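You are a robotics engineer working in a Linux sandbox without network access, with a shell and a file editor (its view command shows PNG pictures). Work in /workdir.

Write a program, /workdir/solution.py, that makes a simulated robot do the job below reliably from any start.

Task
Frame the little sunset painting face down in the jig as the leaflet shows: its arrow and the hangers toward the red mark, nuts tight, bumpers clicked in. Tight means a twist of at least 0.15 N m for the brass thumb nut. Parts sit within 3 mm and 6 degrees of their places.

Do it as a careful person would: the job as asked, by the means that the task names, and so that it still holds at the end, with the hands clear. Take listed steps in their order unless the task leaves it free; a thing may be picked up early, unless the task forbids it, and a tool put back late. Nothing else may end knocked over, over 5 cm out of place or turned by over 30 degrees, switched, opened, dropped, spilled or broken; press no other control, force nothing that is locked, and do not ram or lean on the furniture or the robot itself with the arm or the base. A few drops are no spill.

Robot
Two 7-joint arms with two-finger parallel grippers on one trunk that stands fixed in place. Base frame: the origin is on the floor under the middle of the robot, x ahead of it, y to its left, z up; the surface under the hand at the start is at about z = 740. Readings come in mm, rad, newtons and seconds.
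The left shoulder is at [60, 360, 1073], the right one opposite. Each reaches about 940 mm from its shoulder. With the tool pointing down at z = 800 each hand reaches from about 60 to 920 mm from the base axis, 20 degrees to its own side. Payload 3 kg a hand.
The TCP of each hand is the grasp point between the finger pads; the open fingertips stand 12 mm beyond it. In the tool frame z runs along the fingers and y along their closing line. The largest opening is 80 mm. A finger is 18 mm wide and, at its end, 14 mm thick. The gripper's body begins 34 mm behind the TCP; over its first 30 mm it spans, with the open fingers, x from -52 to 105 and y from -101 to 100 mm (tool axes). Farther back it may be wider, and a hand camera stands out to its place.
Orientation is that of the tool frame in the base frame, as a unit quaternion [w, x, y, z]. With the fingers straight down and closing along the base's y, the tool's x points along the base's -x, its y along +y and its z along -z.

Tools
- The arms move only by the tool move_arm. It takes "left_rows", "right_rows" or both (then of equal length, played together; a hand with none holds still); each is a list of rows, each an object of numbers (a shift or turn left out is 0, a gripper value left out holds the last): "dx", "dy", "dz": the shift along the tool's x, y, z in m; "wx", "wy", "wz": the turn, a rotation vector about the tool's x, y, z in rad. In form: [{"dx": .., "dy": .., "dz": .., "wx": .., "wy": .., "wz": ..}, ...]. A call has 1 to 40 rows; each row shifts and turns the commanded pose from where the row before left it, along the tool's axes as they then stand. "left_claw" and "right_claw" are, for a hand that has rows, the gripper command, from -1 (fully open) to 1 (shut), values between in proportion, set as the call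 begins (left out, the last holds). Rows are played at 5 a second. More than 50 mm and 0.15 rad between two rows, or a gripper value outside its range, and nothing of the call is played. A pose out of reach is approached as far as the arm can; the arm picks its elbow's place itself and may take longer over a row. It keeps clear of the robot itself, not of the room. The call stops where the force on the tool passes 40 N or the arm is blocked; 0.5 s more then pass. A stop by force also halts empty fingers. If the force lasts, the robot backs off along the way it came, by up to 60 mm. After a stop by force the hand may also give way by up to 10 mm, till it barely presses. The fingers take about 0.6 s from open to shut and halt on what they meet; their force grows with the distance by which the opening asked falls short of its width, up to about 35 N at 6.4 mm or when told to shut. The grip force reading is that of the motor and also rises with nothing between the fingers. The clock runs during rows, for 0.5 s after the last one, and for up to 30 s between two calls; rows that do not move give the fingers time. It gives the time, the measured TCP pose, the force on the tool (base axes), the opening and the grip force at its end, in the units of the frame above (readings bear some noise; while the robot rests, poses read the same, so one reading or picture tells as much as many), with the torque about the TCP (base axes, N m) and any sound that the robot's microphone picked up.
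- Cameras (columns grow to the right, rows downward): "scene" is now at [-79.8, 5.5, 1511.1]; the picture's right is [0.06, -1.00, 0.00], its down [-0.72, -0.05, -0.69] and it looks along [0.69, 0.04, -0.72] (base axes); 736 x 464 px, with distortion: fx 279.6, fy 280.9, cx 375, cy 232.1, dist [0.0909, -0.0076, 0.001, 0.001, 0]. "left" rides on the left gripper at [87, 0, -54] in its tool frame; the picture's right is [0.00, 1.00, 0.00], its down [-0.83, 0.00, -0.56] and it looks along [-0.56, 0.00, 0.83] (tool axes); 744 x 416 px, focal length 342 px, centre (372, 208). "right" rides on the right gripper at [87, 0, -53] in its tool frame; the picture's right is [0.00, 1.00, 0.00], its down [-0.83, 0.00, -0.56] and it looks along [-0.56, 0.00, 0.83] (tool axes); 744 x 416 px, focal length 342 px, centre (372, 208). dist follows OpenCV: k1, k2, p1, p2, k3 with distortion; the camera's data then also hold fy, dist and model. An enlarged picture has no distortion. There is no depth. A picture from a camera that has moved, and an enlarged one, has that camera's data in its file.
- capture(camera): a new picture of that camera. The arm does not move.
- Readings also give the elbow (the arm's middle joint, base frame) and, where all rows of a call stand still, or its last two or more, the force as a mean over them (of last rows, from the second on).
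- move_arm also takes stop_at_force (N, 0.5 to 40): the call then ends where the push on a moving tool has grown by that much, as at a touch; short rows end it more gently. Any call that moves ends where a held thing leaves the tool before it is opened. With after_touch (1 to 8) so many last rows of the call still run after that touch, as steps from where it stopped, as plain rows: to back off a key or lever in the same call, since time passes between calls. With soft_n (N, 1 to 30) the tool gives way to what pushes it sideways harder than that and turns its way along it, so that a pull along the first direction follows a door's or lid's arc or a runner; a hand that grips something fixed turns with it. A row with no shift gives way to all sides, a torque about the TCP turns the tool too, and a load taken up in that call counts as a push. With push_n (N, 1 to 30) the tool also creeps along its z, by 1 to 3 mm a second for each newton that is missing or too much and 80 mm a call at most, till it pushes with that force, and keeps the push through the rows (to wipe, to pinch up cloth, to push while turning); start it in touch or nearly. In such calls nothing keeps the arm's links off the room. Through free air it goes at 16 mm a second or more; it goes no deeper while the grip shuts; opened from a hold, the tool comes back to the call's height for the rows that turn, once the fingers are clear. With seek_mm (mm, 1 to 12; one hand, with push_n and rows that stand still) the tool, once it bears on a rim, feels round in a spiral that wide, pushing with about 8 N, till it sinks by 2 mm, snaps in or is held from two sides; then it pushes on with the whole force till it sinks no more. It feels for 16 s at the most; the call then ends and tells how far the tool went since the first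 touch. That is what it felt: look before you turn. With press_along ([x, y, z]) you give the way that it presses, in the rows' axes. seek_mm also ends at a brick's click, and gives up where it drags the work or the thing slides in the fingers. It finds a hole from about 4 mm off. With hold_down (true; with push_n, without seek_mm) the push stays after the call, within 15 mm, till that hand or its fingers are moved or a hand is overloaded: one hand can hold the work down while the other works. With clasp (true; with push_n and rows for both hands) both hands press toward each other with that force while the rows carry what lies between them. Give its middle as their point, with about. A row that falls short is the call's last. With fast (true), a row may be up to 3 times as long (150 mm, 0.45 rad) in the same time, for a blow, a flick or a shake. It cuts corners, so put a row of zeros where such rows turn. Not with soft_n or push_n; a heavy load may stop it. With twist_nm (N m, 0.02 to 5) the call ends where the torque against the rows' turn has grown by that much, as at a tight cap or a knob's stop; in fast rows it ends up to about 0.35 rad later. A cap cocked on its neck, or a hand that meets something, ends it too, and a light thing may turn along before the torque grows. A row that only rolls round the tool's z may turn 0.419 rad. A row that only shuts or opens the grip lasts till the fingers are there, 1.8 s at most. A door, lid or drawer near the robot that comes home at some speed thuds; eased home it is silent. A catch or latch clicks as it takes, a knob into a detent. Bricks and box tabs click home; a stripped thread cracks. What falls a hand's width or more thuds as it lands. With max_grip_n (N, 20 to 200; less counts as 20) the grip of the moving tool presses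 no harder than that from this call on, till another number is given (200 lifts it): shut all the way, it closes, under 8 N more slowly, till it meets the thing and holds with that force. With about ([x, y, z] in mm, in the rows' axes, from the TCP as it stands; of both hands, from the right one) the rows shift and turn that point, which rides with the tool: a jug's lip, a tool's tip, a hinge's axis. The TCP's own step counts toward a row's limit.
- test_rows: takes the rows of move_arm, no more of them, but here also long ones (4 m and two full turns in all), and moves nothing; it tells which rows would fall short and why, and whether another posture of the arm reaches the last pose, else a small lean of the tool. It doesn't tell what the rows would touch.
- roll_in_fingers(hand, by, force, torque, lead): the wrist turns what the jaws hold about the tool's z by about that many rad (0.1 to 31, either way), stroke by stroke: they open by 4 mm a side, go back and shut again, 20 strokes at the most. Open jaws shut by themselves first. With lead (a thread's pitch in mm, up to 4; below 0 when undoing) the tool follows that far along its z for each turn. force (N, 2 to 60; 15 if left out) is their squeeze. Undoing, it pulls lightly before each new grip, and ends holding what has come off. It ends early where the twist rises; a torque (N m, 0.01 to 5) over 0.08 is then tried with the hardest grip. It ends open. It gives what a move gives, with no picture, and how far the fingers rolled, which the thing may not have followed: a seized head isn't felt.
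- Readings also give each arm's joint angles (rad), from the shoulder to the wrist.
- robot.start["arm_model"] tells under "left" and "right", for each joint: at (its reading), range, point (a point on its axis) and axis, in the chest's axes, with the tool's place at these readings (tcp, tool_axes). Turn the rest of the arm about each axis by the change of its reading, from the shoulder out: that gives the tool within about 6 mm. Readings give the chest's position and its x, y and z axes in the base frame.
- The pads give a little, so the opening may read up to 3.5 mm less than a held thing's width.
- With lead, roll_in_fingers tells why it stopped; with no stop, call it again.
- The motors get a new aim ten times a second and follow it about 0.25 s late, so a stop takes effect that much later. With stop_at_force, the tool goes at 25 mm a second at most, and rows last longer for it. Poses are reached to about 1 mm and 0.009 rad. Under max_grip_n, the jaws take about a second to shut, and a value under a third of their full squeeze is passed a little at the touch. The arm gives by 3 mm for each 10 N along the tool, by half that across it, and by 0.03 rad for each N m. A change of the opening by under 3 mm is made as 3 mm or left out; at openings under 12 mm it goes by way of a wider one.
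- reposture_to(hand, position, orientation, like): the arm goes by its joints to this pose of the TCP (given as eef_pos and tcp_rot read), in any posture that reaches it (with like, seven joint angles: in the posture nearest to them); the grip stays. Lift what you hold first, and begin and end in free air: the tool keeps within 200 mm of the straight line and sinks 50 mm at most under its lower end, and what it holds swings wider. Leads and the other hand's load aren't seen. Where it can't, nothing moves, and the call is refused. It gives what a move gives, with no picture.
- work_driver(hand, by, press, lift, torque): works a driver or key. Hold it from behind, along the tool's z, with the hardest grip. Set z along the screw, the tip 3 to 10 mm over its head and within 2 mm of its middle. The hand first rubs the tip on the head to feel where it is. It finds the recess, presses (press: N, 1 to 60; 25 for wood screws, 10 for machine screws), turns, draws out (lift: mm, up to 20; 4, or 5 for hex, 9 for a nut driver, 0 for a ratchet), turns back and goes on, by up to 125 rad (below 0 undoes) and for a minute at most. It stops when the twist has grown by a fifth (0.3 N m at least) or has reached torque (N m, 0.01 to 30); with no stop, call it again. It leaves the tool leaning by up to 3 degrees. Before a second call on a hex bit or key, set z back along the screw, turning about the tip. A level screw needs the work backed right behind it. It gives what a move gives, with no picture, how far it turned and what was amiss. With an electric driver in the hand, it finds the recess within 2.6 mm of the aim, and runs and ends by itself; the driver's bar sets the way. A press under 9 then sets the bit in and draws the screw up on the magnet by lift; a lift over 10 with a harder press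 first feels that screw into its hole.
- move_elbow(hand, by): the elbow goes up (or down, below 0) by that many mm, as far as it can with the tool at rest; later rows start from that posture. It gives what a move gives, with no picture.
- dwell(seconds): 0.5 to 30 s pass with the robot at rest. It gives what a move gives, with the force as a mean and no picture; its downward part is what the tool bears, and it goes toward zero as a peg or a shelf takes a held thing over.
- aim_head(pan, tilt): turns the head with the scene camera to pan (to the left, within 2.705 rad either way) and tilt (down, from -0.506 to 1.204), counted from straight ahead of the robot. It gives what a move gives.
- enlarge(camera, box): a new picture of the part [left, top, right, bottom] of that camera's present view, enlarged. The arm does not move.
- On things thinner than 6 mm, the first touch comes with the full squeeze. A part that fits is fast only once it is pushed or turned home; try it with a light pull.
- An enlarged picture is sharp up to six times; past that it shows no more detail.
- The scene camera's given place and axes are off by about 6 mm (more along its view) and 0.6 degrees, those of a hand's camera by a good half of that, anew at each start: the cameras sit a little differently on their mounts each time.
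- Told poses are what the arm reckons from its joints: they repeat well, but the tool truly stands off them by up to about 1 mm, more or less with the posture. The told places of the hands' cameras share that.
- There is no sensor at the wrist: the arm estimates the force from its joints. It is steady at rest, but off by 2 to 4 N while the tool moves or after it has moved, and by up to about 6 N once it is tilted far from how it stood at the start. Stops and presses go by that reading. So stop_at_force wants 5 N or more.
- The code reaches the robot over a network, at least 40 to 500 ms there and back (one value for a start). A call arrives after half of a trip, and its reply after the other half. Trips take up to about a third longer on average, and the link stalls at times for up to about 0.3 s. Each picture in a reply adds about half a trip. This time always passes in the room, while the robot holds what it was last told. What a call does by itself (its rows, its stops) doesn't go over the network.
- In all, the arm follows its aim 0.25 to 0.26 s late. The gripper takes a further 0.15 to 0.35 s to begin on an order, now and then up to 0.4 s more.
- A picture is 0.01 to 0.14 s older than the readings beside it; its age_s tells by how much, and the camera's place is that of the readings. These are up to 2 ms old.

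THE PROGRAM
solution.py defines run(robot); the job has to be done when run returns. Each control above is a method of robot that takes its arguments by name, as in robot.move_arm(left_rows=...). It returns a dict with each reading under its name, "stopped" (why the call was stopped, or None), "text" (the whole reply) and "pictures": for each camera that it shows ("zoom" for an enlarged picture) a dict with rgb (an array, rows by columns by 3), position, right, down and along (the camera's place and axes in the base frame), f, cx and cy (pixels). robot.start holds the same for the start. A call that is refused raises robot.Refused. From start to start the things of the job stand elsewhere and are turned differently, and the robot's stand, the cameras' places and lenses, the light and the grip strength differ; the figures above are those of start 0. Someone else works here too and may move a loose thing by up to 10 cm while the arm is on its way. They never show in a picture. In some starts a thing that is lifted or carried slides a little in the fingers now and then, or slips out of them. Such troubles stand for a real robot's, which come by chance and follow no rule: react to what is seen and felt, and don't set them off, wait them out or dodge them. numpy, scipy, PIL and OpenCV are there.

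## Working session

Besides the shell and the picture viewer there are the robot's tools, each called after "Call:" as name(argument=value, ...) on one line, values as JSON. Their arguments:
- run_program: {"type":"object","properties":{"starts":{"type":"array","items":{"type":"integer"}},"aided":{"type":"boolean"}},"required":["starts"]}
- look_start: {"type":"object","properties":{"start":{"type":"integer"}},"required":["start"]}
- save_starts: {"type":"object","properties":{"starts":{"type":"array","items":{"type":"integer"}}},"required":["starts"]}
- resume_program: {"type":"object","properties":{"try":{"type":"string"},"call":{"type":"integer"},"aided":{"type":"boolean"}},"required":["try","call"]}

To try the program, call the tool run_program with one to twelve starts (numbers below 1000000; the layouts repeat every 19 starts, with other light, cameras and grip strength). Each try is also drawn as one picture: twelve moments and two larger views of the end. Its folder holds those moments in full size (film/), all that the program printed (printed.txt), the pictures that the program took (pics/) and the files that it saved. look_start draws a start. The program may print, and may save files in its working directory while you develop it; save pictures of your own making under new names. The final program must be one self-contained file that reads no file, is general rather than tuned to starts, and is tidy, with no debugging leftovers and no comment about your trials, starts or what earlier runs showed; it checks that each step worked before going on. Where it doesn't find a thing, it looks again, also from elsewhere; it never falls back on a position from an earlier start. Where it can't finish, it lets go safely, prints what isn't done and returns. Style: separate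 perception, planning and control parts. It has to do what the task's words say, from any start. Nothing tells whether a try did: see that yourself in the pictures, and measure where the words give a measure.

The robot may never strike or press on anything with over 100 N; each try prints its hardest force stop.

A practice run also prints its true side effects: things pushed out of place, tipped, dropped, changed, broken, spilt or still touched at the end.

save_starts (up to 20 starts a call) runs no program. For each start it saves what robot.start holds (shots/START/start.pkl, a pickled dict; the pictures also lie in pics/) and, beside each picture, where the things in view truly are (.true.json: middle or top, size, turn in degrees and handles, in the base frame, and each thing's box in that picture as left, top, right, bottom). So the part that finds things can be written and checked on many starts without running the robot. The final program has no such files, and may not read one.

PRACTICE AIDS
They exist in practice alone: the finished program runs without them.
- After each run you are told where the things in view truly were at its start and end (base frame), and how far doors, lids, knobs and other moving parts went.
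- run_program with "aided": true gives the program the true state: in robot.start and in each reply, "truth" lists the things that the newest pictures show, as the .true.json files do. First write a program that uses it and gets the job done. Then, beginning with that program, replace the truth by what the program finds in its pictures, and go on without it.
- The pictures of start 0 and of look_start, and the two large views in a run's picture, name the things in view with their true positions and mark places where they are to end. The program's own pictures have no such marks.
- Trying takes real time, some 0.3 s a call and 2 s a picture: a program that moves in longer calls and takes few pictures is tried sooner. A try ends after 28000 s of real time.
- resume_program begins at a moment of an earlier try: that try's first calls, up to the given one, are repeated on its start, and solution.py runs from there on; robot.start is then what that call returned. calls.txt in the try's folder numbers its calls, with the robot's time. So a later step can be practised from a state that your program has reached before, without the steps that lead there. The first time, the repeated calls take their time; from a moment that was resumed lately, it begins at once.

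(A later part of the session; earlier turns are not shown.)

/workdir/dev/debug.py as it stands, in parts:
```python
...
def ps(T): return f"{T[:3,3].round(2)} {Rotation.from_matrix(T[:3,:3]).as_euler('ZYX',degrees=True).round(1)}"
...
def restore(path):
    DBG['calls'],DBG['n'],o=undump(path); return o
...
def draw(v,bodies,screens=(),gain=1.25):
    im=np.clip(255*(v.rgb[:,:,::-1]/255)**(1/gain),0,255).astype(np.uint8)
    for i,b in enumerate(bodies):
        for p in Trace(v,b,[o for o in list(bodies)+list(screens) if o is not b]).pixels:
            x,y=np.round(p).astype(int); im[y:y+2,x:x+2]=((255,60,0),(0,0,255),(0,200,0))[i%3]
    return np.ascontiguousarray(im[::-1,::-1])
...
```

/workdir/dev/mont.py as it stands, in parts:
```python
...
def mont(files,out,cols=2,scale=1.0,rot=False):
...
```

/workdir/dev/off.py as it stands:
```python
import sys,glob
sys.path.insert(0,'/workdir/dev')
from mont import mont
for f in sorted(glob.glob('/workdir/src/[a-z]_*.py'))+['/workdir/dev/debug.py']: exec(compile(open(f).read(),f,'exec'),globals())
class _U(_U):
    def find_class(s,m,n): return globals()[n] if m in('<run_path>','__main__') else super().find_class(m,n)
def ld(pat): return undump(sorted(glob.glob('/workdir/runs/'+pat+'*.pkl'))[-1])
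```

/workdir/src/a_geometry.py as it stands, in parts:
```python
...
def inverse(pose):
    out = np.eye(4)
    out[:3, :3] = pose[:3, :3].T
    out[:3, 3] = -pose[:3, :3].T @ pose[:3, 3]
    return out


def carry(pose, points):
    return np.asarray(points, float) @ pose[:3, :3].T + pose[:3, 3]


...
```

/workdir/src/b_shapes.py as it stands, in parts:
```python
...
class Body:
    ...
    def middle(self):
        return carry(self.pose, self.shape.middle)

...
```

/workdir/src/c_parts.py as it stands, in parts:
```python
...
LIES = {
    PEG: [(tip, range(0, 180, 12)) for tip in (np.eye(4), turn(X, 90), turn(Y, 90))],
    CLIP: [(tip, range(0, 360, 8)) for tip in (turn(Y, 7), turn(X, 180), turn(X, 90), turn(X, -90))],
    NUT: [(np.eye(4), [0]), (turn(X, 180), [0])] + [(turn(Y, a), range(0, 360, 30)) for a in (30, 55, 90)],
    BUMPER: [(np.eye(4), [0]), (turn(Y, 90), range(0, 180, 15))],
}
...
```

```bash
cd /workdir; head -60 survey.txt; cat dev/xs.py; cat dev/mont.py
```

```text
== start 0 [447.7, 324.0, 996.7] [518.2, -137.1, 1025.7] [0.1, -0.2, 1072.9] [0.065, 0.806] [1.0, -0.0002, 0.0]
    brass thumb nut [530.0, -124.0, 753.0] [22.0, 22.0, 11.0] -139.0 0 [748.0, 759.0] 
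    brass thumb nut [542.0, 37.0, 745.0] [22.0, 22.0, 11.0] -169.0 0 [740.0, 751.0] 
    brass thumb nut [858.0, -230.0, 745.0] [22.0, 22.0, 11.0] 33.0 0 [740.0, 751.0] 
    drilled frame bar [746.0, 415.0, 760.0] [231.0, 32.0, 41.0] 2.0 0 [740.0, 781.0] 
    hanger frame bar [761.0, 553.0, 760.0] [231.0, 32.0, 41.0] -4.0 0 [740.0, 781.0] 
    little sunset painting [798.0, -96.0, 780.0] [178.0, 127.0, 16.0] -86.0 0 [772.0, 788.0] 
    short frame bar [646.0, 483.0, 760.0] [180.0, 32.0, 41.0] 1.0 0 [740.0, 781.0] 
    short frame bar [657.0, 680.0, 760.0] [180.0, 32.0, 41.0] -160.0 0 [740.0, 781.0] 
    white canvas clip [661.0, -86.0, 756.0] [14.0, 42.0, 11.0] 61.0 0 [751.0, 762.0] 
    white canvas clip [806.0, -2.0, 743.0] [14.0, 42.0, 11.0] -48.0 7 [735.0, 751.0] 
    white canvas clip [843.0, 225.0, 743.0] [14.0, 42.0, 11.0] 60.0 7 [735.0, 751.0] 
    white canvas clip [860.0, 91.0, 743.0] [14.0, 42.0, 11.0] 56.0 7 [735.0, 751.0] 
    yellow bow-tie peg [502.0, -201.0, 746.0] [22.0, 12.0, 13.0] 83.0 0 [740.0, 753.0] 
    yellow bow-tie peg [504.0, 87.0, 746.0] [22.0, 12.0, 13.0] -48.0 0 [740.0, 753.0] 
    yellow bow-tie peg [508.0, -43.0, 746.0] [22.0, 12.0, 13.0] -2.0 0 [740.0, 753.0] 
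    yellow bow-tie peg [730.0, 28.0, 746.0] [22.0, 12.0, 13.0] -102.0 0 [740.0, 753.0] 
== start 1 [582.9, 147.9, 1066.3] [501.2, -282.9, 1046.9] [0.1, -0.1, 1073.1] [0.059, 0.857] [1.0, -0.0002, 0.0]
    brass thumb nut [436.0, 36.0, 745.0] [22.0, 22.0, 11.0] 126.0 0 [740.0, 751.0] 
    brass thumb nut [616.0, -95.0, 745.0] [22.0, 22.0, 11.0] -180.0 0 [740.0, 751.0] 
    brass thumb nut [638.0, -329.0, 745.0] [22.0, 22.0, 11.0] 45.0 0 [740.0, 751.0] 
    drilled frame bar [580.0, 306.0, 760.0] [231.0, 32.0, 41.0] 175.0 0 [740.0, 781.0] 
    hanger frame bar [621.0, 428.0, 760.0] [231.0, 32.0, 41.0] 1.0 0 [740.0, 781.0] 
    little sunset painting [700.0, -192.0, 780.0] [178.0, 127.0, 16.0] -77.0 0 [772.0, 788.0] 
    short frame bar [562.0, 366.0, 760.0] [180.0, 32.0, 41.0] 2.0 0 [740.0, 781.0] 
    short frame bar [612.0, 567.0, 760.0] [180.0, 32.0, 41.0] 145.0 0 [740.0, 781.0] 
    white canvas clip [431.0, -49.0, 743.0] [14.0, 42.0, 11.0] 109.0 7 [735.0, 751.0] 
    white canvas clip [495.0, -51.0, 745.0] [14.0, 42.0, 11.0] 97.0 180 [740.0, 751.0] 
    white canvas clip [587.0, 131.0, 755.0] [14.0, 42.0, 11.0] 29.0 7 [747.0, 763.0] 
    white canvas clip [603.0, 33.0, 755.0] [14.0, 42.0, 11.0] 49.0 7 [747.0, 763.0] 
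    yellow bow-tie peg [424.0, -105.0, 754.0] [22.0, 12.0, 13.0] 104.0 0 [748.0, 761.0] 
    yellow bow-tie peg [588.0, -319.0, 746.0] [22.0, 12.0, 13.0] 92.0 0 [740.0, 753.0] 
    yellow bow-tie peg [594.0, -59.0, 746.0] [22.0, 12.0, 13.0] -167.0 0 [740.0, 753.0] 
    yellow bow-tie peg [670.0, -89.0, 746.0] [22.0, 12.0, 13.0] -171.0 0 [740.0, 753.0] 
== start 2 [650.4, 204.9, 1006.9] [568.5, -360.6, 1081.8] [-0.1, -0.1, 1073.0] [0.045, 0.799] [1.0, -0.0002, 0.0]
    brass thumb nut [509.0, 158.0, 745.0] [22.0, 22.0, 11.0] -74.0 0 [740.0, 751.0] 
    brass thumb nut [663.0, -308.0, 753.0] [22.0, 22.0, 11.0] -166.0 0 [748.0, 759.0] 
    brass thumb nut [833.0, 72.0, 745.0] [22.0, 22.0, 11.0] 10.0 0 [740.0, 751.0] 
    drilled frame bar [703.0, 296.0, 760.0] [231.0, 32.0, 41.0] -8.0 0 [740.0, 781.0] 
    hanger frame bar [630.0, 457.0, 760.0] [231.0, 32.0, 41.0] 2.0 0 [740.0, 781.0] 
    little sunset painting [791.0, -208.0, 780.0] [178.0, 127.0, 16.0] -91.0 0 [772.0, 788.0] 
    short frame bar [732.0, 371.0, 760.0] [180.0, 32.0, 41.0] -1.0 0 [740.0, 781.0] 
    short frame bar [732.0, 552.0, 760.0] [180.0, 32.0, 41.0] -23.0 0 [740.0, 781.0] 
    white canvas clip [499.0, 80.0, 743.0] [14.0, 42.0, 11.0] -108.0 7 [735.0, 751.0] 
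    white canvas clip [512.0, 19.0, 743.0] [14.0, 42.0, 11.0] 159.0 7 [735.0, 751.0] 
    white canvas clip [571.0, -183.0, 751.0] [14.0, 42.0, 11.0] 171.0 7 [743.0, 759.0] 
    white canvas clip [830.0, -59.0, 743.0] [14.0, 42.0, 11.0] -72.0 7 [735.0, 751.0] 
    yellow bow-tie peg [535.0, -190.0, 754.0] [22.0, 12.0, 13.0] 39.0 0 [748.0, 761.0] 
    yellow bow-tie peg [615.0, -109.0, 754.0] [22.0, 12.0, 13.0] 93.0 0 [748.0, 761.0] 
    yellow bow-tie peg [673.0, -387.0, 746.0] [22.0, 12.0, 13.0] 33.0 0 [740.0, 753.0] 
    yellow bow-tie peg [836.0, 27.0, 746.0] [22.0, 12.0, 13.0] 113.0 0 [740.0, 753.0] 
== start 3 [543.8, 155.2, 1000.5] [543.0, -362.2, 1058.8] [0.1, -0.0, 1073.0] [0.117, 0.902] [1.0, -0.0002, 0.0]
    brass thumb nut [445.0, -65.0, 745.0] [22.0, 22.0, 11.0] 171.0 0 [740.0, 751.0] 
    brass thumb nut [467.0, -169.0, 753.0] [22.0, 22.0, 11.0] 102.0 0 [748.0, 759.0] 
    brass thumb nut [581.0, -87.0, 745.0] [22.0, 22.0, 11.0] -118.0 0 [740.0, 751.0] 
    drilled frame bar [513.0, 314.0, 760.0] [231.0, 32.0, 41.0] -2.0 0 [740.0, 781.0] 
    hanger frame bar [526.0, 439.0, 760.0] [231.0, 32.0, 41.0] -35.0 0 [740.0, 781.0] 
    little sunset painting [656.0, -223.0, 780.0] [178.0, 127.0, 16.0] -83.0 0 [772.0, 788.0] 
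    short frame bar [636.0, 575.0, 760.0] [180.0, 32.0, 41.0] 170.0 0 [740.0, 781.0] 
    short frame bar [692.0, 202.0, 760.0] [180.0, 32.0, 41.0] 85.0 0 [740.0, 781.0] 
def run(robot):
    crew=Crew(robot); survey(crew)
import sys,cv2,numpy as np
def mont(files,out,cols=2,scale=1.0,rot=False):
    ims=[cv2.imread(f) if isinstance(f,str) else f for f in files]
    if rot: ims=[i[::-1,::-1] for i in ims]
    ims=[cv2.resize(i,None,fx=scale,fy=scale,interpolation=cv2.INTER_AREA if scale<1 else cv2.INTER_CUBIC) for i in ims]
    h=max(i.shape[0] for i in ims);w=max(i.shape[1] for i in ims)
    rows=-(-len(ims)//cols)
    o=np.zeros((rows*h,cols*w,3),np.uint8)
    for k,i in enumerate(ims):
        o[k//cols*h:k//cols*h+i.shape[0],k%cols*w:k%cols*w+i.shape[1]]=i
    cv2.imwrite(out,o)
if __name__=='__main__':
    mont(sys.argv[4:],sys.argv[1],int(sys.argv[2]),abs(float(sys.argv[3])),float(sys.argv[3])<0)
```

```bash
cd /workdir; cat > /tmp/a.py <<'E'
exec(open('/workdir/dev/off.py').read())
ims=[]
for s in (1,4,0,3):
    crew=restore(f'/workdir/runs/032_start{s}/ck_survey.pkl'); w=crew.world
    print(s,ps(w.jig.pose))
    fp=[p for p in w.loose if p.shape in LIES and p.middle[1]>480]
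    fp.sort(key=lambda p:-p.support)
    print([carry(inverse(w.jig.pose),p.middle).round() for p in fp])
    v=fp[0].views[0]
    ims.append(draw(v,fp))
mont(ims,'/tmp/m.png',2,1.0)
E
python3 /tmp/a.py
```

```text
1 [575.53 104.9  752.04] [ 0. -0. -0.]
[array([-114.,  582.,   -1.]), array([ 51., 551.,  -5.]), array([ 20., 599.,  -6.]), array([135., 565.,  -6.])]
4 [476.04 -45.01 752.21] [-0.  -0.2  0.1]
[array([-114.,  582.,   -0.]), array([ 51., 550.,  -6.]), array([ -5., 582.,  -8.]), array([-140.,  567.,   -6.])]
0 [675.01 204.58 751.93] [-0.  -0.1 -0. ]
[array([-115.,  583.,   -2.]), array([-133.,  553.,   -4.]), array([ -6., 581.,  -5.]), array([ 61., 568.,  -8.])]
3 [524.65 104.77 752.21] [ 0. -0. -0.]
[array([-114.,  583.,   -2.]), array([135., 562.,  -5.]), array([ 53., 549.,  -3.]), array([-140.,  566.,   -5.]), array([-54., 591.,  -5.]), array([ -5., 579.,  -4.])]
```

View /tmp/m.png

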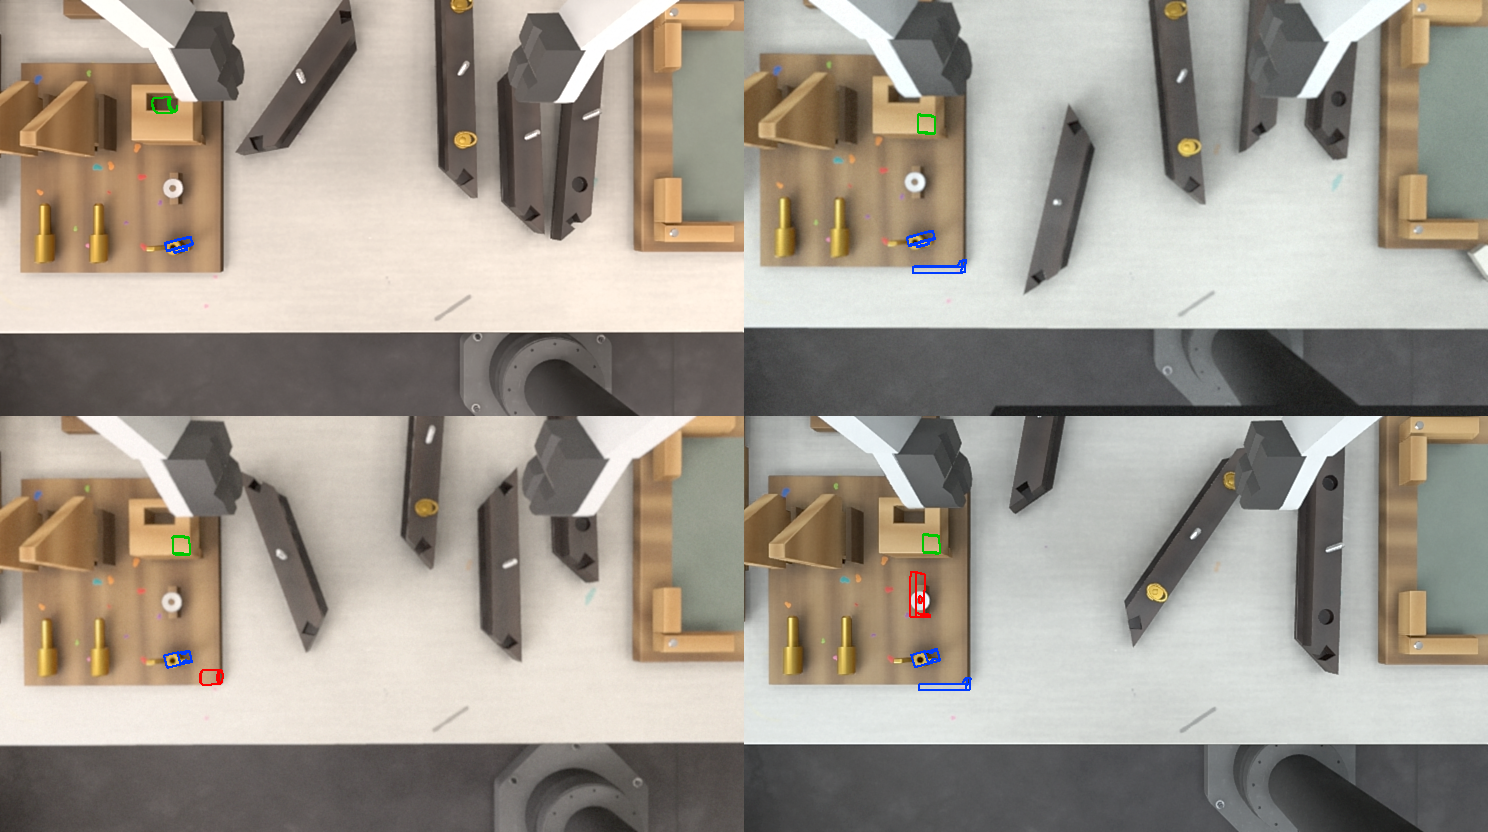

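```bash
cd /workdir; ls runs/032_start3/pics | head -40; python3 dev/mont.py /tmp/m.png 2 -1 $(ls runs/032_start3/pics/*left*.png | head -8)
```

```text
000_left.json
000_left.png
000_right.json
000_right.png
000_scene.json
000_scene.png
005_left.json
005_left.png
008_left.json
008_left.png
012_left.json
012_left.png
016_left.json
016_left.png
020_left.json
020_left.png
024_left.json
024_left.png
025_zoom.json
025_zoom.png
029_left.json
029_left.png
032_left.json
032_left.png
038_right.json
038_right.png
042_right.json
042_right.png
046_right.json
046_right.png
050_right.json
050_right.png
051_zoom.json
051_zoom.png
055_right.json
055_right.png
059_right.json
059_right.png
```

View /tmp/m.png

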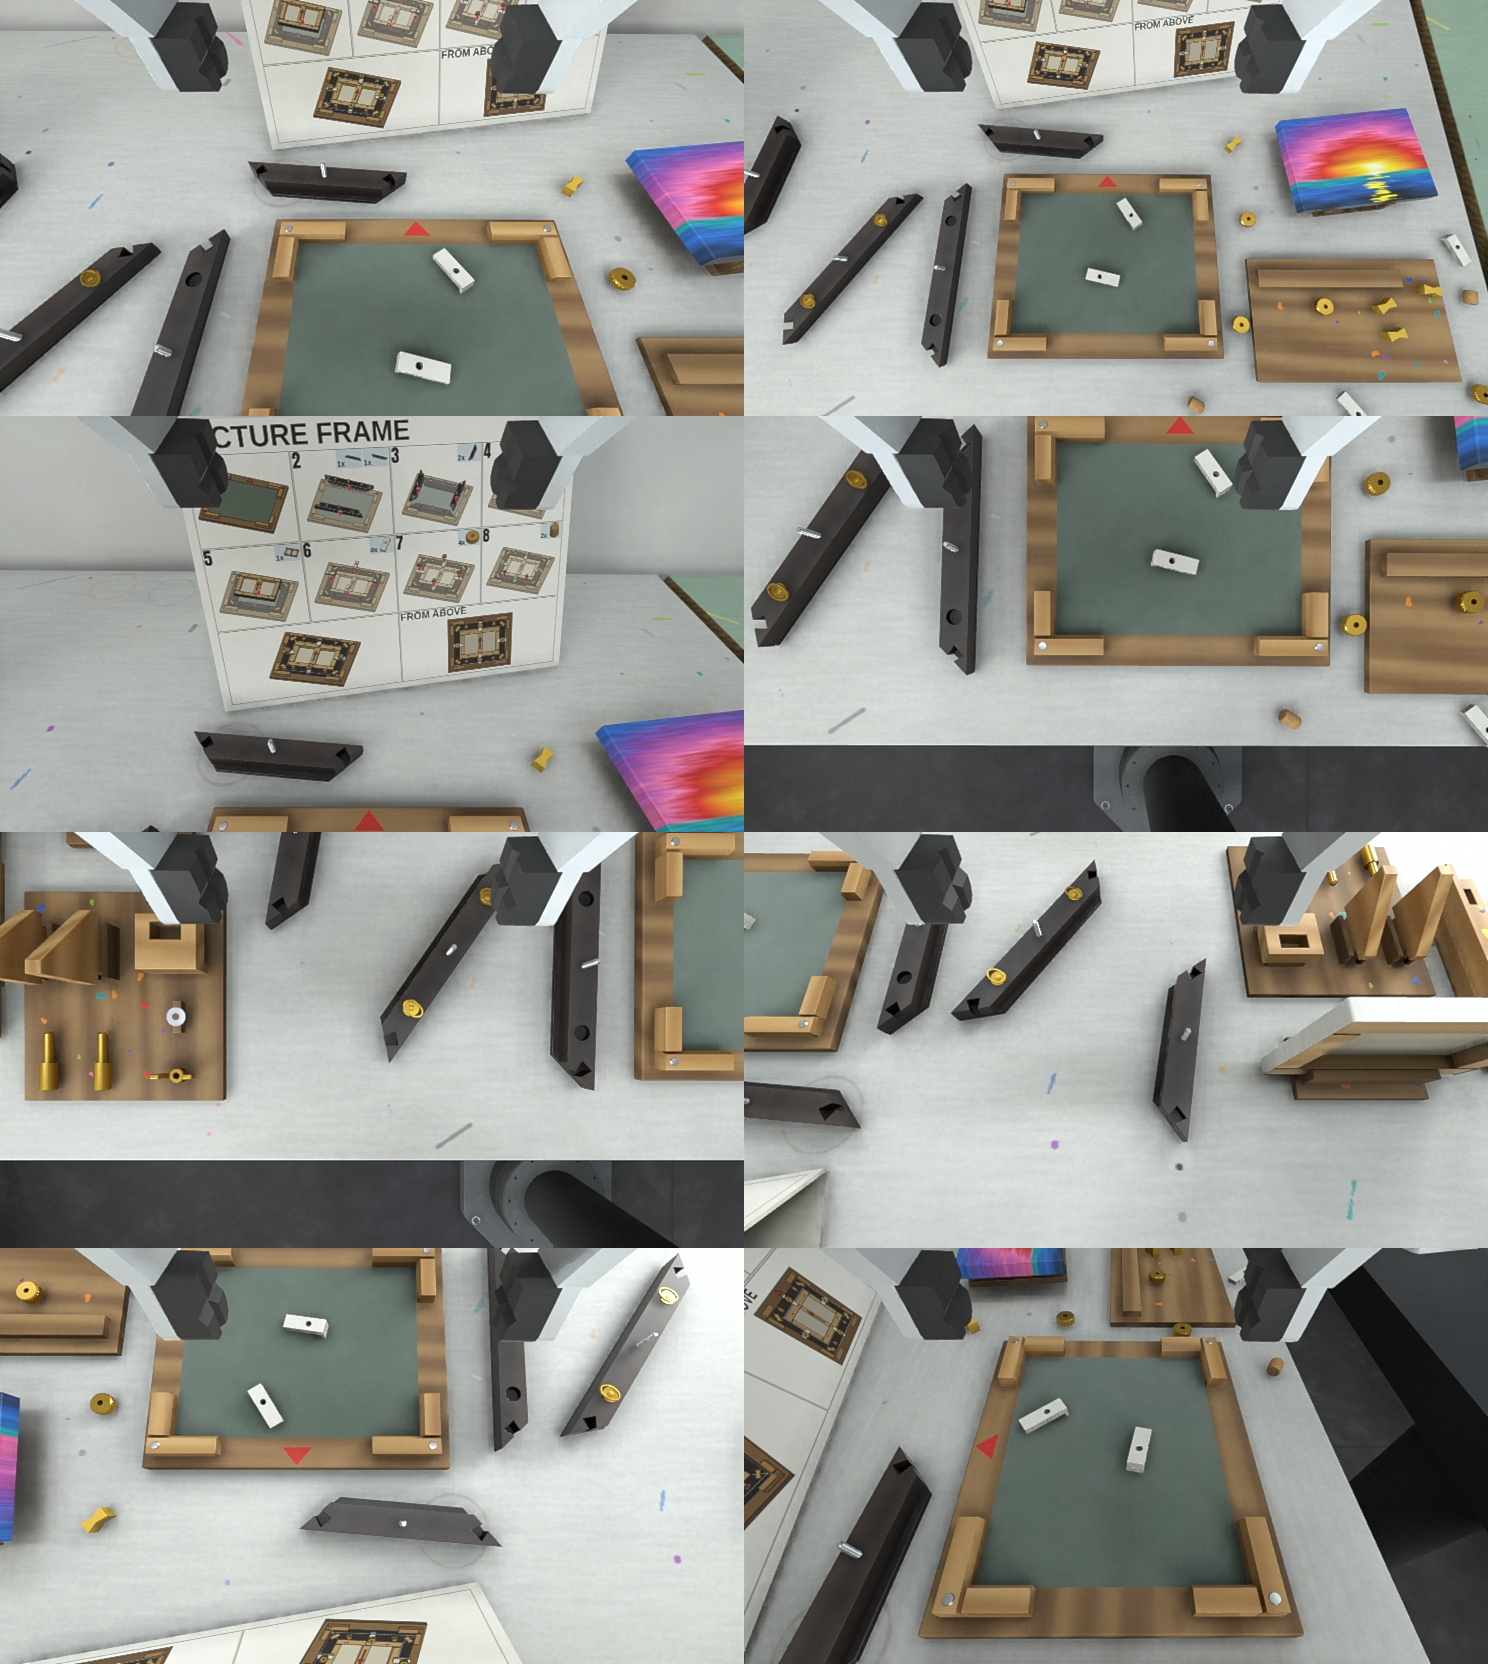

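View /workdir/start0/pics/000_scene.png

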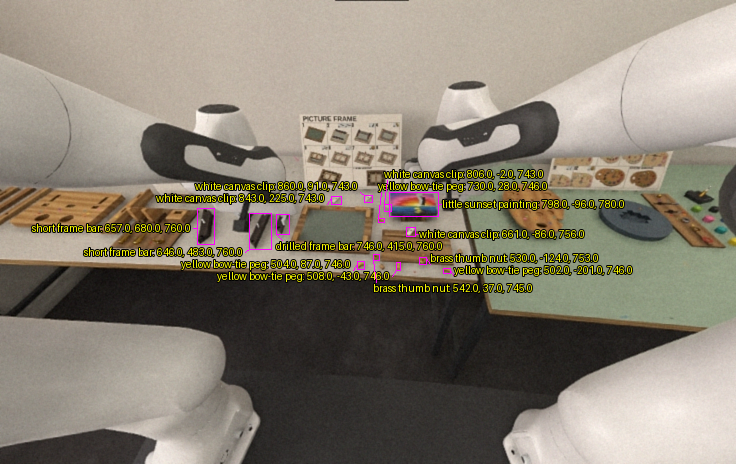

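Call:
run_program(starts=[8,9,10,11,12,13,14])

```text
start 8: the program ran to its end; ended at 86 s after 46 calls; force stops 0; side effects: none; picture: runs/033_start8/film.png
truly, at the start (base frame, mm): hanger frame bar middle [518.0, 500.0, 760.0], turned -3.0 degrees; drilled frame bar middle [538.0, 346.0, 760.0], turned 6.0 degrees; short frame bar middle [470.0, 420.0, 760.0], turned -179.0 degrees; short frame bar middle [623.0, 608.0, 760.0], turned 0.0 degrees; yellow bow-tie peg middle [685.0, -46.0, 746.0], turned 130.0 degrees; white canvas clip middle [560.0, -315.0, 743.0], turned -15.0 degrees; yellow bow-tie peg middle [371.0, -260.0, 751.0], turned 6.0 degrees; white canvas clip middle [737.0, -59.0, 743.0], turned 68.0 degrees; yellow bow-tie peg middle [615.0, -27.0, 746.0], turned 0.0 degrees; white canvas clip middle [459.0, -52.0, 751.0], turned 67.0 degrees; yellow bow-tie peg middle [372.0, -292.0, 746.0], turned 138.0 degrees; white canvas clip middle [363.0, -83.0, 747.0], turned -70.0 degrees; little sunset painting middle [626.0, -171.0, 780.0], turned -88.0 degrees; brass thumb nut middle [375.0, 9.0, 745.0], turned -161.0 degrees; brass thumb nut middle [610.0, -276.0, 745.0], turned 59.0 degrees; brass thumb nut middle [346.0, -180.0, 745.0], turned -175.0 degrees
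truly, at the end (base frame, mm): hanger frame bar middle [518.0, 500.0, 760.0], turned -3.0 degrees; drilled frame bar middle [538.0, 346.0, 760.0], turned 6.0 degrees; short frame bar middle [470.0, 420.0, 760.0], turned -179.0 degrees; short frame bar middle [623.0, 608.0, 760.0], turned 0.0 degrees; yellow bow-tie peg middle [685.0, -46.0, 746.0], turned 130.0 degrees; white canvas clip middle [560.0, -315.0, 743.0], turned -15.0 degrees; yellow bow-tie peg middle [371.0, -260.0, 751.0], turned 6.0 degrees; white canvas clip middle [737.0, -59.0, 743.0], turned 68.0 degrees; yellow bow-tie peg middle [615.0, -27.0, 746.0], turned 0.0 degrees; white canvas clip middle [459.0, -52.0, 751.0], turned 67.0 degrees; yellow bow-tie peg middle [372.0, -292.0, 746.0], turned 138.0 degrees; white canvas clip middle [363.0, -83.0, 747.0], turned -70.0 degrees; little sunset painting middle [626.0, -171.0, 780.0], turned -88.0 degrees; brass thumb nut middle [375.0, 9.0, 745.0], turned -161.0 degrees; brass thumb nut middle [610.0, -276.0, 745.0], turned 59.0 degrees; brass thumb nut middle [346.0, -180.0, 745.0], turned -175.0 degrees
pa100/2.0 dr77 sh74 ha72 sh61 cl76 cl73 pe86 pe84 cl68 cl65/0.11 pe81 bu84/1.0 bu79/1.0 nu74 nu70 nu73 cl50 nu70 cl45/0.14 pe55/1.2 bu46/1.6 bu45/1.9 bu48/0.12 | missing {} ['ji', 'le', 'ra', 'bo']
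CHECKPOINT survey call 46 t=85.1 real=395

start 9: the program ran to its end; ended at 155 s after 80 calls; force stops 0; side effects: none; picture: runs/033_start9/film.png
truly, at the start (base frame, mm): hanger frame bar middle [751.0, 472.0, 760.0], turned 0.0 degrees; drilled frame bar middle [731.0, 349.0, 760.0], turned 5.0 degrees; short frame bar middle [696.0, 415.0, 760.0], turned -4.0 degrees; short frame bar middle [699.0, 631.0, 760.0], turned -16.0 degrees; yellow bow-tie peg middle [622.0, -262.0, 754.0], turned 44.0 degrees; white canvas clip middle [703.0, 249.0, 755.0], turned 122.0 degrees; yellow bow-tie peg middle [583.0, -314.0, 746.0], turned -106.0 degrees; white canvas clip middle [834.0, 219.0, 743.0], turned 13.0 degrees; yellow bow-tie peg middle [498.0, -227.0, 746.0], turned 42.0 degrees; white canvas clip middle [868.0, 146.0, 743.0], turned 175.0 degrees; yellow bow-tie peg middle [545.0, -329.0, 746.0], turned 99.0 degrees; white canvas clip middle [695.0, -20.0, 743.0], turned 9.0 degrees; little sunset painting middle [770.0, -147.0, 780.0], turned -88.0 degrees; brass thumb nut middle [558.0, -75.0, 753.0], turned -63.0 degrees; brass thumb nut middle [516.0, 179.0, 745.0], turned 102.0 degrees; brass thumb nut middle [750.0, -52.0, 745.0], turned 136.0 degrees
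truly, at the end (base frame, mm): hanger frame bar middle [751.0, 472.0, 760.0], turned 0.0 degrees; drilled frame bar middle [731.0, 349.0, 760.0], turned 5.0 degrees; short frame bar middle [696.0, 415.0, 760.0], turned -4.0 degrees; yellow bow-tie peg middle [622.0, -262.0, 754.0], turned 44.0 degrees; white canvas clip middle [703.0, 249.0, 755.0], turned 122.0 degrees; yellow bow-tie peg middle [583.0, -314.0, 746.0], turned -106.0 degrees; white canvas clip middle [834.0, 219.0, 743.0], turned 13.0 degrees; yellow bow-tie peg middle [498.0, -227.0, 746.0], turned 42.0 degrees; white canvas clip middle [868.0, 146.0, 743.0], turned 175.0 degrees; yellow bow-tie peg middle [545.0, -329.0, 746.0], turned 99.0 degrees; white canvas clip middle [695.0, -20.0, 743.0], turned 9.0 degrees; little sunset painting middle [770.0, -147.0, 780.0], turned -88.0 degrees; brass thumb nut middle [558.0, -75.0, 753.0], turned -63.0 degrees; brass thumb nut middle [516.0, 179.0, 745.0], turned 102.0 degrees; brass thumb nut middle [750.0, -52.0, 745.0], turned 136.0 degrees; brass thumb nut middle [609.0, -144.0, 753.0], turned -167.0 degrees
pa100/2.0 dr78 sh76 ha71 sh71 cl79 cl74 cl69 cl68 pe84 pe85 pe84 bu83/1.1 bu83/1.3 nu68 nu73 nu55/0.28 cl42/1.12 bu56/1.1 bu48/1.7 cl43/1.15 bu58/1.3 bu52/1.5 bu41/1.3 bu46/1.0 pe94 nu85 | missing {'bumper': -2} ['ji', 'le', 'ra', 'bo']
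CHECKPOINT survey call 80 t=155.1 real=425

start 10: the program ran to its end; ended at 125 s after 66 calls; force stops 0; side effects: none; picture: runs/033_start10/film.png
truly, at the start (base frame, mm): hanger frame bar middle [726.0, 446.0, 760.0], turned 3.0 degrees; drilled frame bar middle [715.0, 300.0, 760.0], turned -8.0 degrees; short frame bar middle [606.0, 366.0, 760.0], turned -1.0 degrees; short frame bar middle [766.0, 568.0, 760.0], turned -15.0 degrees; yellow bow-tie peg middle [522.0, 107.0, 746.0], turned 155.0 degrees; white canvas clip middle [528.0, 266.0, 743.0], turned 132.0 degrees; yellow bow-tie peg middle [586.0, -101.0, 754.0], turned -25.0 degrees; white canvas clip middle [541.0, -212.0, 748.0], turned -103.0 degrees; yellow bow-tie peg middle [550.0, -358.0, 746.0], turned -166.0 degrees; white canvas clip middle [740.0, -79.0, 743.0], turned -154.0 degrees; yellow bow-tie peg middle [813.0, -363.0, 746.0], turned 133.0 degrees; white canvas clip middle [500.0, -88.0, 743.0], turned -84.0 degrees; little sunset painting middle [803.0, -237.0, 780.0], turned -91.0 degrees; brass thumb nut middle [533.0, 56.0, 745.0], turned -105.0 degrees; brass thumb nut middle [635.0, -370.0, 745.0], turned 3.0 degrees; brass thumb nut middle [489.0, -243.0, 745.0], turned -59.0 degrees
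truly, at the end (base frame, mm): hanger frame bar middle [726.0, 446.0, 760.0], turned 3.0 degrees; drilled frame bar middle [715.0, 300.0, 760.0], turned -8.0 degrees; short frame bar middle [606.0, 366.0, 760.0], turned -1.0 degrees; short frame bar middle [766.0, 568.0, 760.0], turned -15.0 degrees; yellow bow-tie peg middle [522.0, 107.0, 746.0], turned 155.0 degrees; white canvas clip middle [528.0, 266.0, 743.0], turned 132.0 degrees; yellow bow-tie peg middle [586.0, -101.0, 754.0], turned -25.0 degrees; white canvas clip middle [541.0, -212.0, 748.0], turned -103.0 degrees; yellow bow-tie peg middle [550.0, -358.0, 746.0], turned -166.0 degrees; white canvas clip middle [740.0, -79.0, 743.0], turned -154.0 degrees; yellow bow-tie peg middle [813.0, -363.0, 746.0], turned 133.0 degrees; white canvas clip middle [500.0, -88.0, 743.0], turned -84.0 degrees; little sunset painting middle [803.0, -237.0, 780.0], turned -91.0 degrees; brass thumb nut middle [533.0, 56.0, 745.0], turned -105.0 degrees; brass thumb nut middle [635.0, -370.0, 745.0], turned 3.0 degrees; brass thumb nut middle [489.0, -243.0, 745.0], turned -59.0 degrees
pa100/2.0 dr76 ha72 sh72 sh67 cl72 pe82 pe87 cl64 bu85/1.1 cl61 nu71 nu75 nu70 nu66 pe90 bu57/1.2 bu56/1.5 nu43/1.2 bu48/1.8 cl40/1.4 bu43/1.1 bu46/1.10 bu44/1.11 bu41/1.12 bu45/1.10 cl94 | missing {'peg': 1, 'bumper': -1} ['ji', 'le', 'ra', 'bo']
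CHECKPOINT survey call 66 t=125.0 real=395

start 11: the program ran to its end; ended at 64 s after 46 calls; force stops 0; side effects: none; picture: runs/033_start11/film.png
truly, at the start (base frame, mm): hanger frame bar middle [650.0, 341.0, 760.0], turned 9.0 degrees; drilled frame bar middle [734.0, 95.0, 760.0], turned 94.0 degrees; short frame bar middle [578.0, 251.0, 760.0], turned 6.0 degrees; short frame bar middle [530.0, 455.0, 760.0], turned -6.0 degrees; yellow bow-tie peg middle [718.0, -160.0, 746.0], turned 57.0 degrees; white canvas clip middle [457.0, -18.0, 755.0], turned 14.0 degrees; yellow bow-tie peg middle [386.0, -140.0, 746.0], turned 168.0 degrees; white canvas clip middle [487.0, -241.0, 751.0], turned 118.0 degrees; yellow bow-tie peg middle [453.0, -462.0, 746.0], turned 4.0 degrees; white canvas clip middle [761.0, -163.0, 743.0], turned 11.0 degrees; yellow bow-tie peg middle [546.0, -456.0, 746.0], turned -117.0 degrees; white canvas clip middle [415.0, -98.0, 743.0], turned -114.0 degrees; little sunset painting middle [668.0, -300.0, 780.0], turned -86.0 degrees; brass thumb nut middle [491.0, 196.0, 745.0], turned -82.0 degrees; brass thumb nut middle [628.0, -445.0, 745.0], turned -140.0 degrees; brass thumb nut middle [447.0, 67.0, 749.0], turned -64.0 degrees
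truly, at the end (base frame, mm): hanger frame bar middle [650.0, 341.0, 760.0], turned 9.0 degrees; drilled frame bar middle [734.0, 95.0, 760.0], turned 94.0 degrees; short frame bar middle [578.0, 251.0, 760.0], turned 6.0 degrees; short frame bar middle [530.0, 455.0, 760.0], turned -6.0 degrees; yellow bow-tie peg middle [718.0, -160.0, 746.0], turned 57.0 degrees; white canvas clip middle [457.0, -18.0, 755.0], turned 14.0 degrees; yellow bow-tie peg middle [386.0, -140.0, 746.0], turned 168.0 degrees; white canvas clip middle [487.0, -241.0, 751.0], turned 118.0 degrees; yellow bow-tie peg middle [453.0, -462.0, 746.0], turned 4.0 degrees; white canvas clip middle [761.0, -163.0, 743.0], turned 11.0 degrees; yellow bow-tie peg middle [546.0, -456.0, 746.0], turned -117.0 degrees; white canvas clip middle [415.0, -98.0, 743.0], turned -114.0 degrees; little sunset painting middle [668.0, -300.0, 780.0], turned -86.0 degrees; brass thumb nut middle [491.0, 196.0, 745.0], turned -82.0 degrees; brass thumb nut middle [628.0, -445.0, 745.0], turned -140.0 degrees; brass thumb nut middle [447.0, 67.0, 749.0], turned -64.0 degrees
pa100/2.0 sh78 dr76 ha73 sh66 cl78 cl79 pe87 cl70 pe82 pe81 bu85/1.1 bu84/1.1 cl61 nu76 pe82 nu69 nu67/1.44 nu72 nu64/1.0 bu44/1.0 bu41/1.8 | missing {'nut': -1} ['ji', 'le', 'ra', 'bo']
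CHECKPOINT survey call 46 t=63.8 real=369

start 12: the program ran to its end; ended at 118 s after 56 calls; force stops 0; side effects: none; picture: runs/033_start12/film.png
truly, at the start (base frame, mm): hanger frame bar middle [612.0, 460.0, 760.0], turned -11.0 degrees; drilled frame bar middle [597.0, 293.0, 760.0], turned -1.0 degrees; short frame bar middle [548.0, 356.0, 760.0], turned 3.0 degrees; short frame bar middle [565.0, 556.0, 760.0], turned 171.0 degrees; yellow bow-tie peg middle [583.0, -72.0, 751.0], turned -121.0 degrees; white canvas clip middle [627.0, 201.0, 755.0], turned 133.0 degrees; yellow bow-tie peg middle [449.0, -202.0, 746.0], turned -62.0 degrees; white canvas clip middle [817.0, -37.0, 743.0], turned -84.0 degrees; yellow bow-tie peg middle [465.0, -106.0, 746.0], turned 71.0 degrees; white canvas clip middle [561.0, -308.0, 751.0], turned -156.0 degrees; yellow bow-tie peg middle [476.0, 6.0, 746.0], turned 128.0 degrees; white canvas clip middle [488.0, -332.0, 748.0], turned -157.0 degrees; little sunset painting middle [792.0, -201.0, 780.0], turned -80.0 degrees; brass thumb nut middle [818.0, 61.0, 745.0], turned 39.0 degrees; brass thumb nut middle [671.0, -302.0, 745.0], turned 167.0 degrees; brass thumb nut middle [449.0, 77.0, 745.0], turned -119.0 degrees
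truly, at the end (base frame, mm): hanger frame bar middle [612.0, 460.0, 760.0], turned -11.0 degrees; drilled frame bar middle [597.0, 293.0, 760.0], turned -1.0 degrees; short frame bar middle [548.0, 356.0, 760.0], turned 3.0 degrees; short frame bar middle [565.0, 556.0, 760.0], turned 171.0 degrees; yellow bow-tie peg middle [583.0, -72.0, 751.0], turned -121.0 degrees; white canvas clip middle [627.0, 201.0, 755.0], turned 133.0 degrees; yellow bow-tie peg middle [449.0, -202.0, 746.0], turned -62.0 degrees; white canvas clip middle [817.0, -37.0, 743.0], turned -84.0 degrees; yellow bow-tie peg middle [465.0, -106.0, 746.0], turned 71.0 degrees; white canvas clip middle [561.0, -308.0, 751.0], turned -156.0 degrees; yellow bow-tie peg middle [476.0, 6.0, 746.0], turned 128.0 degrees; white canvas clip middle [488.0, -332.0, 748.0], turned -157.0 degrees; little sunset painting middle [792.0, -201.0, 780.0], turned -80.0 degrees; brass thumb nut middle [818.0, 61.0, 745.0], turned 39.0 degrees; brass thumb nut middle [671.0, -302.0, 745.0], turned 167.0 degrees; brass thumb nut middle [449.0, 77.0, 745.0], turned -119.0 degrees
pa100/2.0 dr78 sh77 ha76 sh73 cl77 cl69 pe83 pe83 cl69 pe82 bu86/1.0 cl68/0.13 bu86/1.1 nu78 nu77 nu74 nu73 cl45/1.13 nu67/1.1 cl42/1.12 cl41/1.6 cl52/1.12 bu46/1.2 bu43/1.10 bu41/1.7 bu46/1.10 pe56 | missing {'nut': -1} ['ji', 'le', 'ra', 'bo']
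CHECKPOINT survey call 56 t=117.0 real=379

start 13: the program ran to its end; ended at 73 s after 46 calls; force stops 0; side effects: none; picture: runs/033_start13/film.png
truly, at the start (base frame, mm): hanger frame bar middle [601.0, 487.0, 760.0], turned -1.0 degrees; drilled frame bar middle [625.0, 355.0, 760.0], turned -3.0 degrees; short frame bar middle [596.0, 414.0, 760.0], turned -2.0 degrees; short frame bar middle [810.0, 559.0, 760.0], turned -177.0 degrees; yellow bow-tie peg middle [468.0, 26.0, 746.0], turned -111.0 degrees; white canvas clip middle [704.0, 201.0, 755.0], turned 93.0 degrees; yellow bow-tie peg middle [501.0, -218.0, 754.0], turned 32.0 degrees; white canvas clip middle [635.0, 174.0, 755.0], turned -164.0 degrees; yellow bow-tie peg middle [633.0, -8.0, 746.0], turned 152.0 degrees; white canvas clip middle [452.0, 74.0, 743.0], turned -99.0 degrees; yellow bow-tie peg middle [792.0, 118.0, 746.0], turned 159.0 degrees; white canvas clip middle [626.0, -268.0, 748.0], turned 141.0 degrees; little sunset painting middle [746.0, -162.0, 780.0], turned -88.0 degrees; brass thumb nut middle [729.0, -303.0, 745.0], turned 121.0 degrees; brass thumb nut middle [454.0, -127.0, 745.0], turned 90.0 degrees; brass thumb nut middle [635.0, -113.0, 749.0], turned -118.0 degrees
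truly, at the end (base frame, mm): hanger frame bar middle [601.0, 487.0, 760.0], turned -1.0 degrees; drilled frame bar middle [625.0, 355.0, 760.0], turned -3.0 degrees; short frame bar middle [596.0, 414.0, 760.0], turned -2.0 degrees; short frame bar middle [810.0, 559.0, 760.0], turned -177.0 degrees; yellow bow-tie peg middle [468.0, 26.0, 746.0], turned -111.0 degrees; white canvas clip middle [704.0, 201.0, 755.0], turned 93.0 degrees; yellow bow-tie peg middle [501.0, -218.0, 754.0], turned 32.0 degrees; white canvas clip middle [635.0, 174.0, 755.0], turned -164.0 degrees; yellow bow-tie peg middle [633.0, -8.0, 746.0], turned 152.0 degrees; white canvas clip middle [452.0, 74.0, 743.0], turned -99.0 degrees; yellow bow-tie peg middle [792.0, 118.0, 746.0], turned 159.0 degrees; white canvas clip middle [626.0, -268.0, 748.0], turned 141.0 degrees; little sunset painting middle [746.0, -162.0, 780.0], turned -88.0 degrees; brass thumb nut middle [729.0, -303.0, 745.0], turned 121.0 degrees; brass thumb nut middle [454.0, -127.0, 745.0], turned 90.0 degrees; brass thumb nut middle [635.0, -113.0, 749.0], turned -118.0 degrees
pa100/2.0 dr78 sh76 ha75 sh73 cl83 pe86 cl71 pe86 cl69 pe82 cl64/2.3 pe78 bu81/1.1 nu75 nu69 nu65/1.37 bu67/1.0 nu62 cl45/1.13 bu43 bu41/1.1 bu54/1.2 pe54/1.1 bu43/1.4 | missing {} ['ji', 'le', 'ra', 'bo']
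CHECKPOINT survey call 46 t=72.7 real=385

start 14: the program ran to its end; ended at 66 s after 46 calls; force stops 0; side effects: none; picture: runs/033_start14/film.png
truly, at the start (base frame, mm): hanger frame bar middle [719.0, 426.0, 760.0], turned 175.0 degrees; drilled frame bar middle [749.0, 252.0, 760.0], turned -9.0 degrees; short frame bar middle [775.0, 342.0, 760.0], turned -4.0 degrees; short frame bar middle [608.0, 518.0, 760.0], turned 9.0 degrees; yellow bow-tie peg middle [615.0, -340.0, 754.0], turned -155.0 degrees; white canvas clip middle [724.0, 53.0, 755.0], turned 81.0 degrees; white canvas clip middle [596.0, -137.0, 751.0], turned -44.0 degrees; yellow bow-tie peg middle [557.0, -410.0, 746.0], turned 40.0 degrees; white canvas clip middle [637.0, -406.0, 743.0], turned 20.0 degrees; yellow bow-tie peg middle [789.0, -405.0, 746.0], turned -131.0 degrees; white canvas clip middle [820.0, -116.0, 743.0], turned 170.0 degrees; little sunset painting middle [780.0, -255.0, 780.0], turned -90.0 degrees; brass thumb nut middle [513.0, -87.0, 745.0], turned 3.0 degrees; brass thumb nut middle [861.0, 5.0, 745.0], turned 17.0 degrees; brass thumb nut middle [514.0, 17.0, 745.0], turned -25.0 degrees; brass thumb nut middle [520.0, -328.0, 747.0], turned 121.0 degrees
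truly, at the end (base frame, mm): hanger frame bar middle [719.0, 426.0, 760.0], turned 175.0 degrees; drilled frame bar middle [749.0, 252.0, 760.0], turned -9.0 degrees; short frame bar middle [775.0, 342.0, 760.0], turned -4.0 degrees; short frame bar middle [608.0, 518.0, 760.0], turned 9.0 degrees; yellow bow-tie peg middle [615.0, -340.0, 754.0], turned -155.0 degrees; white canvas clip middle [724.0, 53.0, 755.0], turned 81.0 degrees; yellow bow-tie peg middle [873.0, -212.0, 746.0], turned -103.0 degrees; white canvas clip middle [596.0, -137.0, 751.0], turned -44.0 degrees; yellow bow-tie peg middle [557.0, -410.0, 746.0], turned 40.0 degrees; white canvas clip middle [637.0, -406.0, 743.0], turned 20.0 degrees; yellow bow-tie peg middle [789.0, -405.0, 746.0], turned -131.0 degrees; white canvas clip middle [820.0, -116.0, 743.0], turned 170.0 degrees; little sunset painting middle [780.0, -255.0, 780.0], turned -90.0 degrees; brass thumb nut middle [513.0, -87.0, 745.0], turned 3.0 degrees; brass thumb nut middle [861.0, 5.0, 745.0], turned 17.0 degrees; brass thumb nut middle [514.0, 17.0, 745.0], turned -25.0 degrees
pa100/2.0 dr81 ha80 sh78 sh71 cl81 cl78 cl78/0.14 cl74 pe88 pe82 pe83 pe87 bu83/1.1 nu75 nu74 nu74/0.30 nu70 bu65/1.3 cl42/1.4 bu47/1.7 nu59/1.1 bu43/1.10 bu63/1.10 bu41/1.11 | missing {'nut': -1, 'bumper': -1} ['ji', 'le', 'ra', 'bo']
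CHECKPOINT survey call 46 t=66.1 real=354
```

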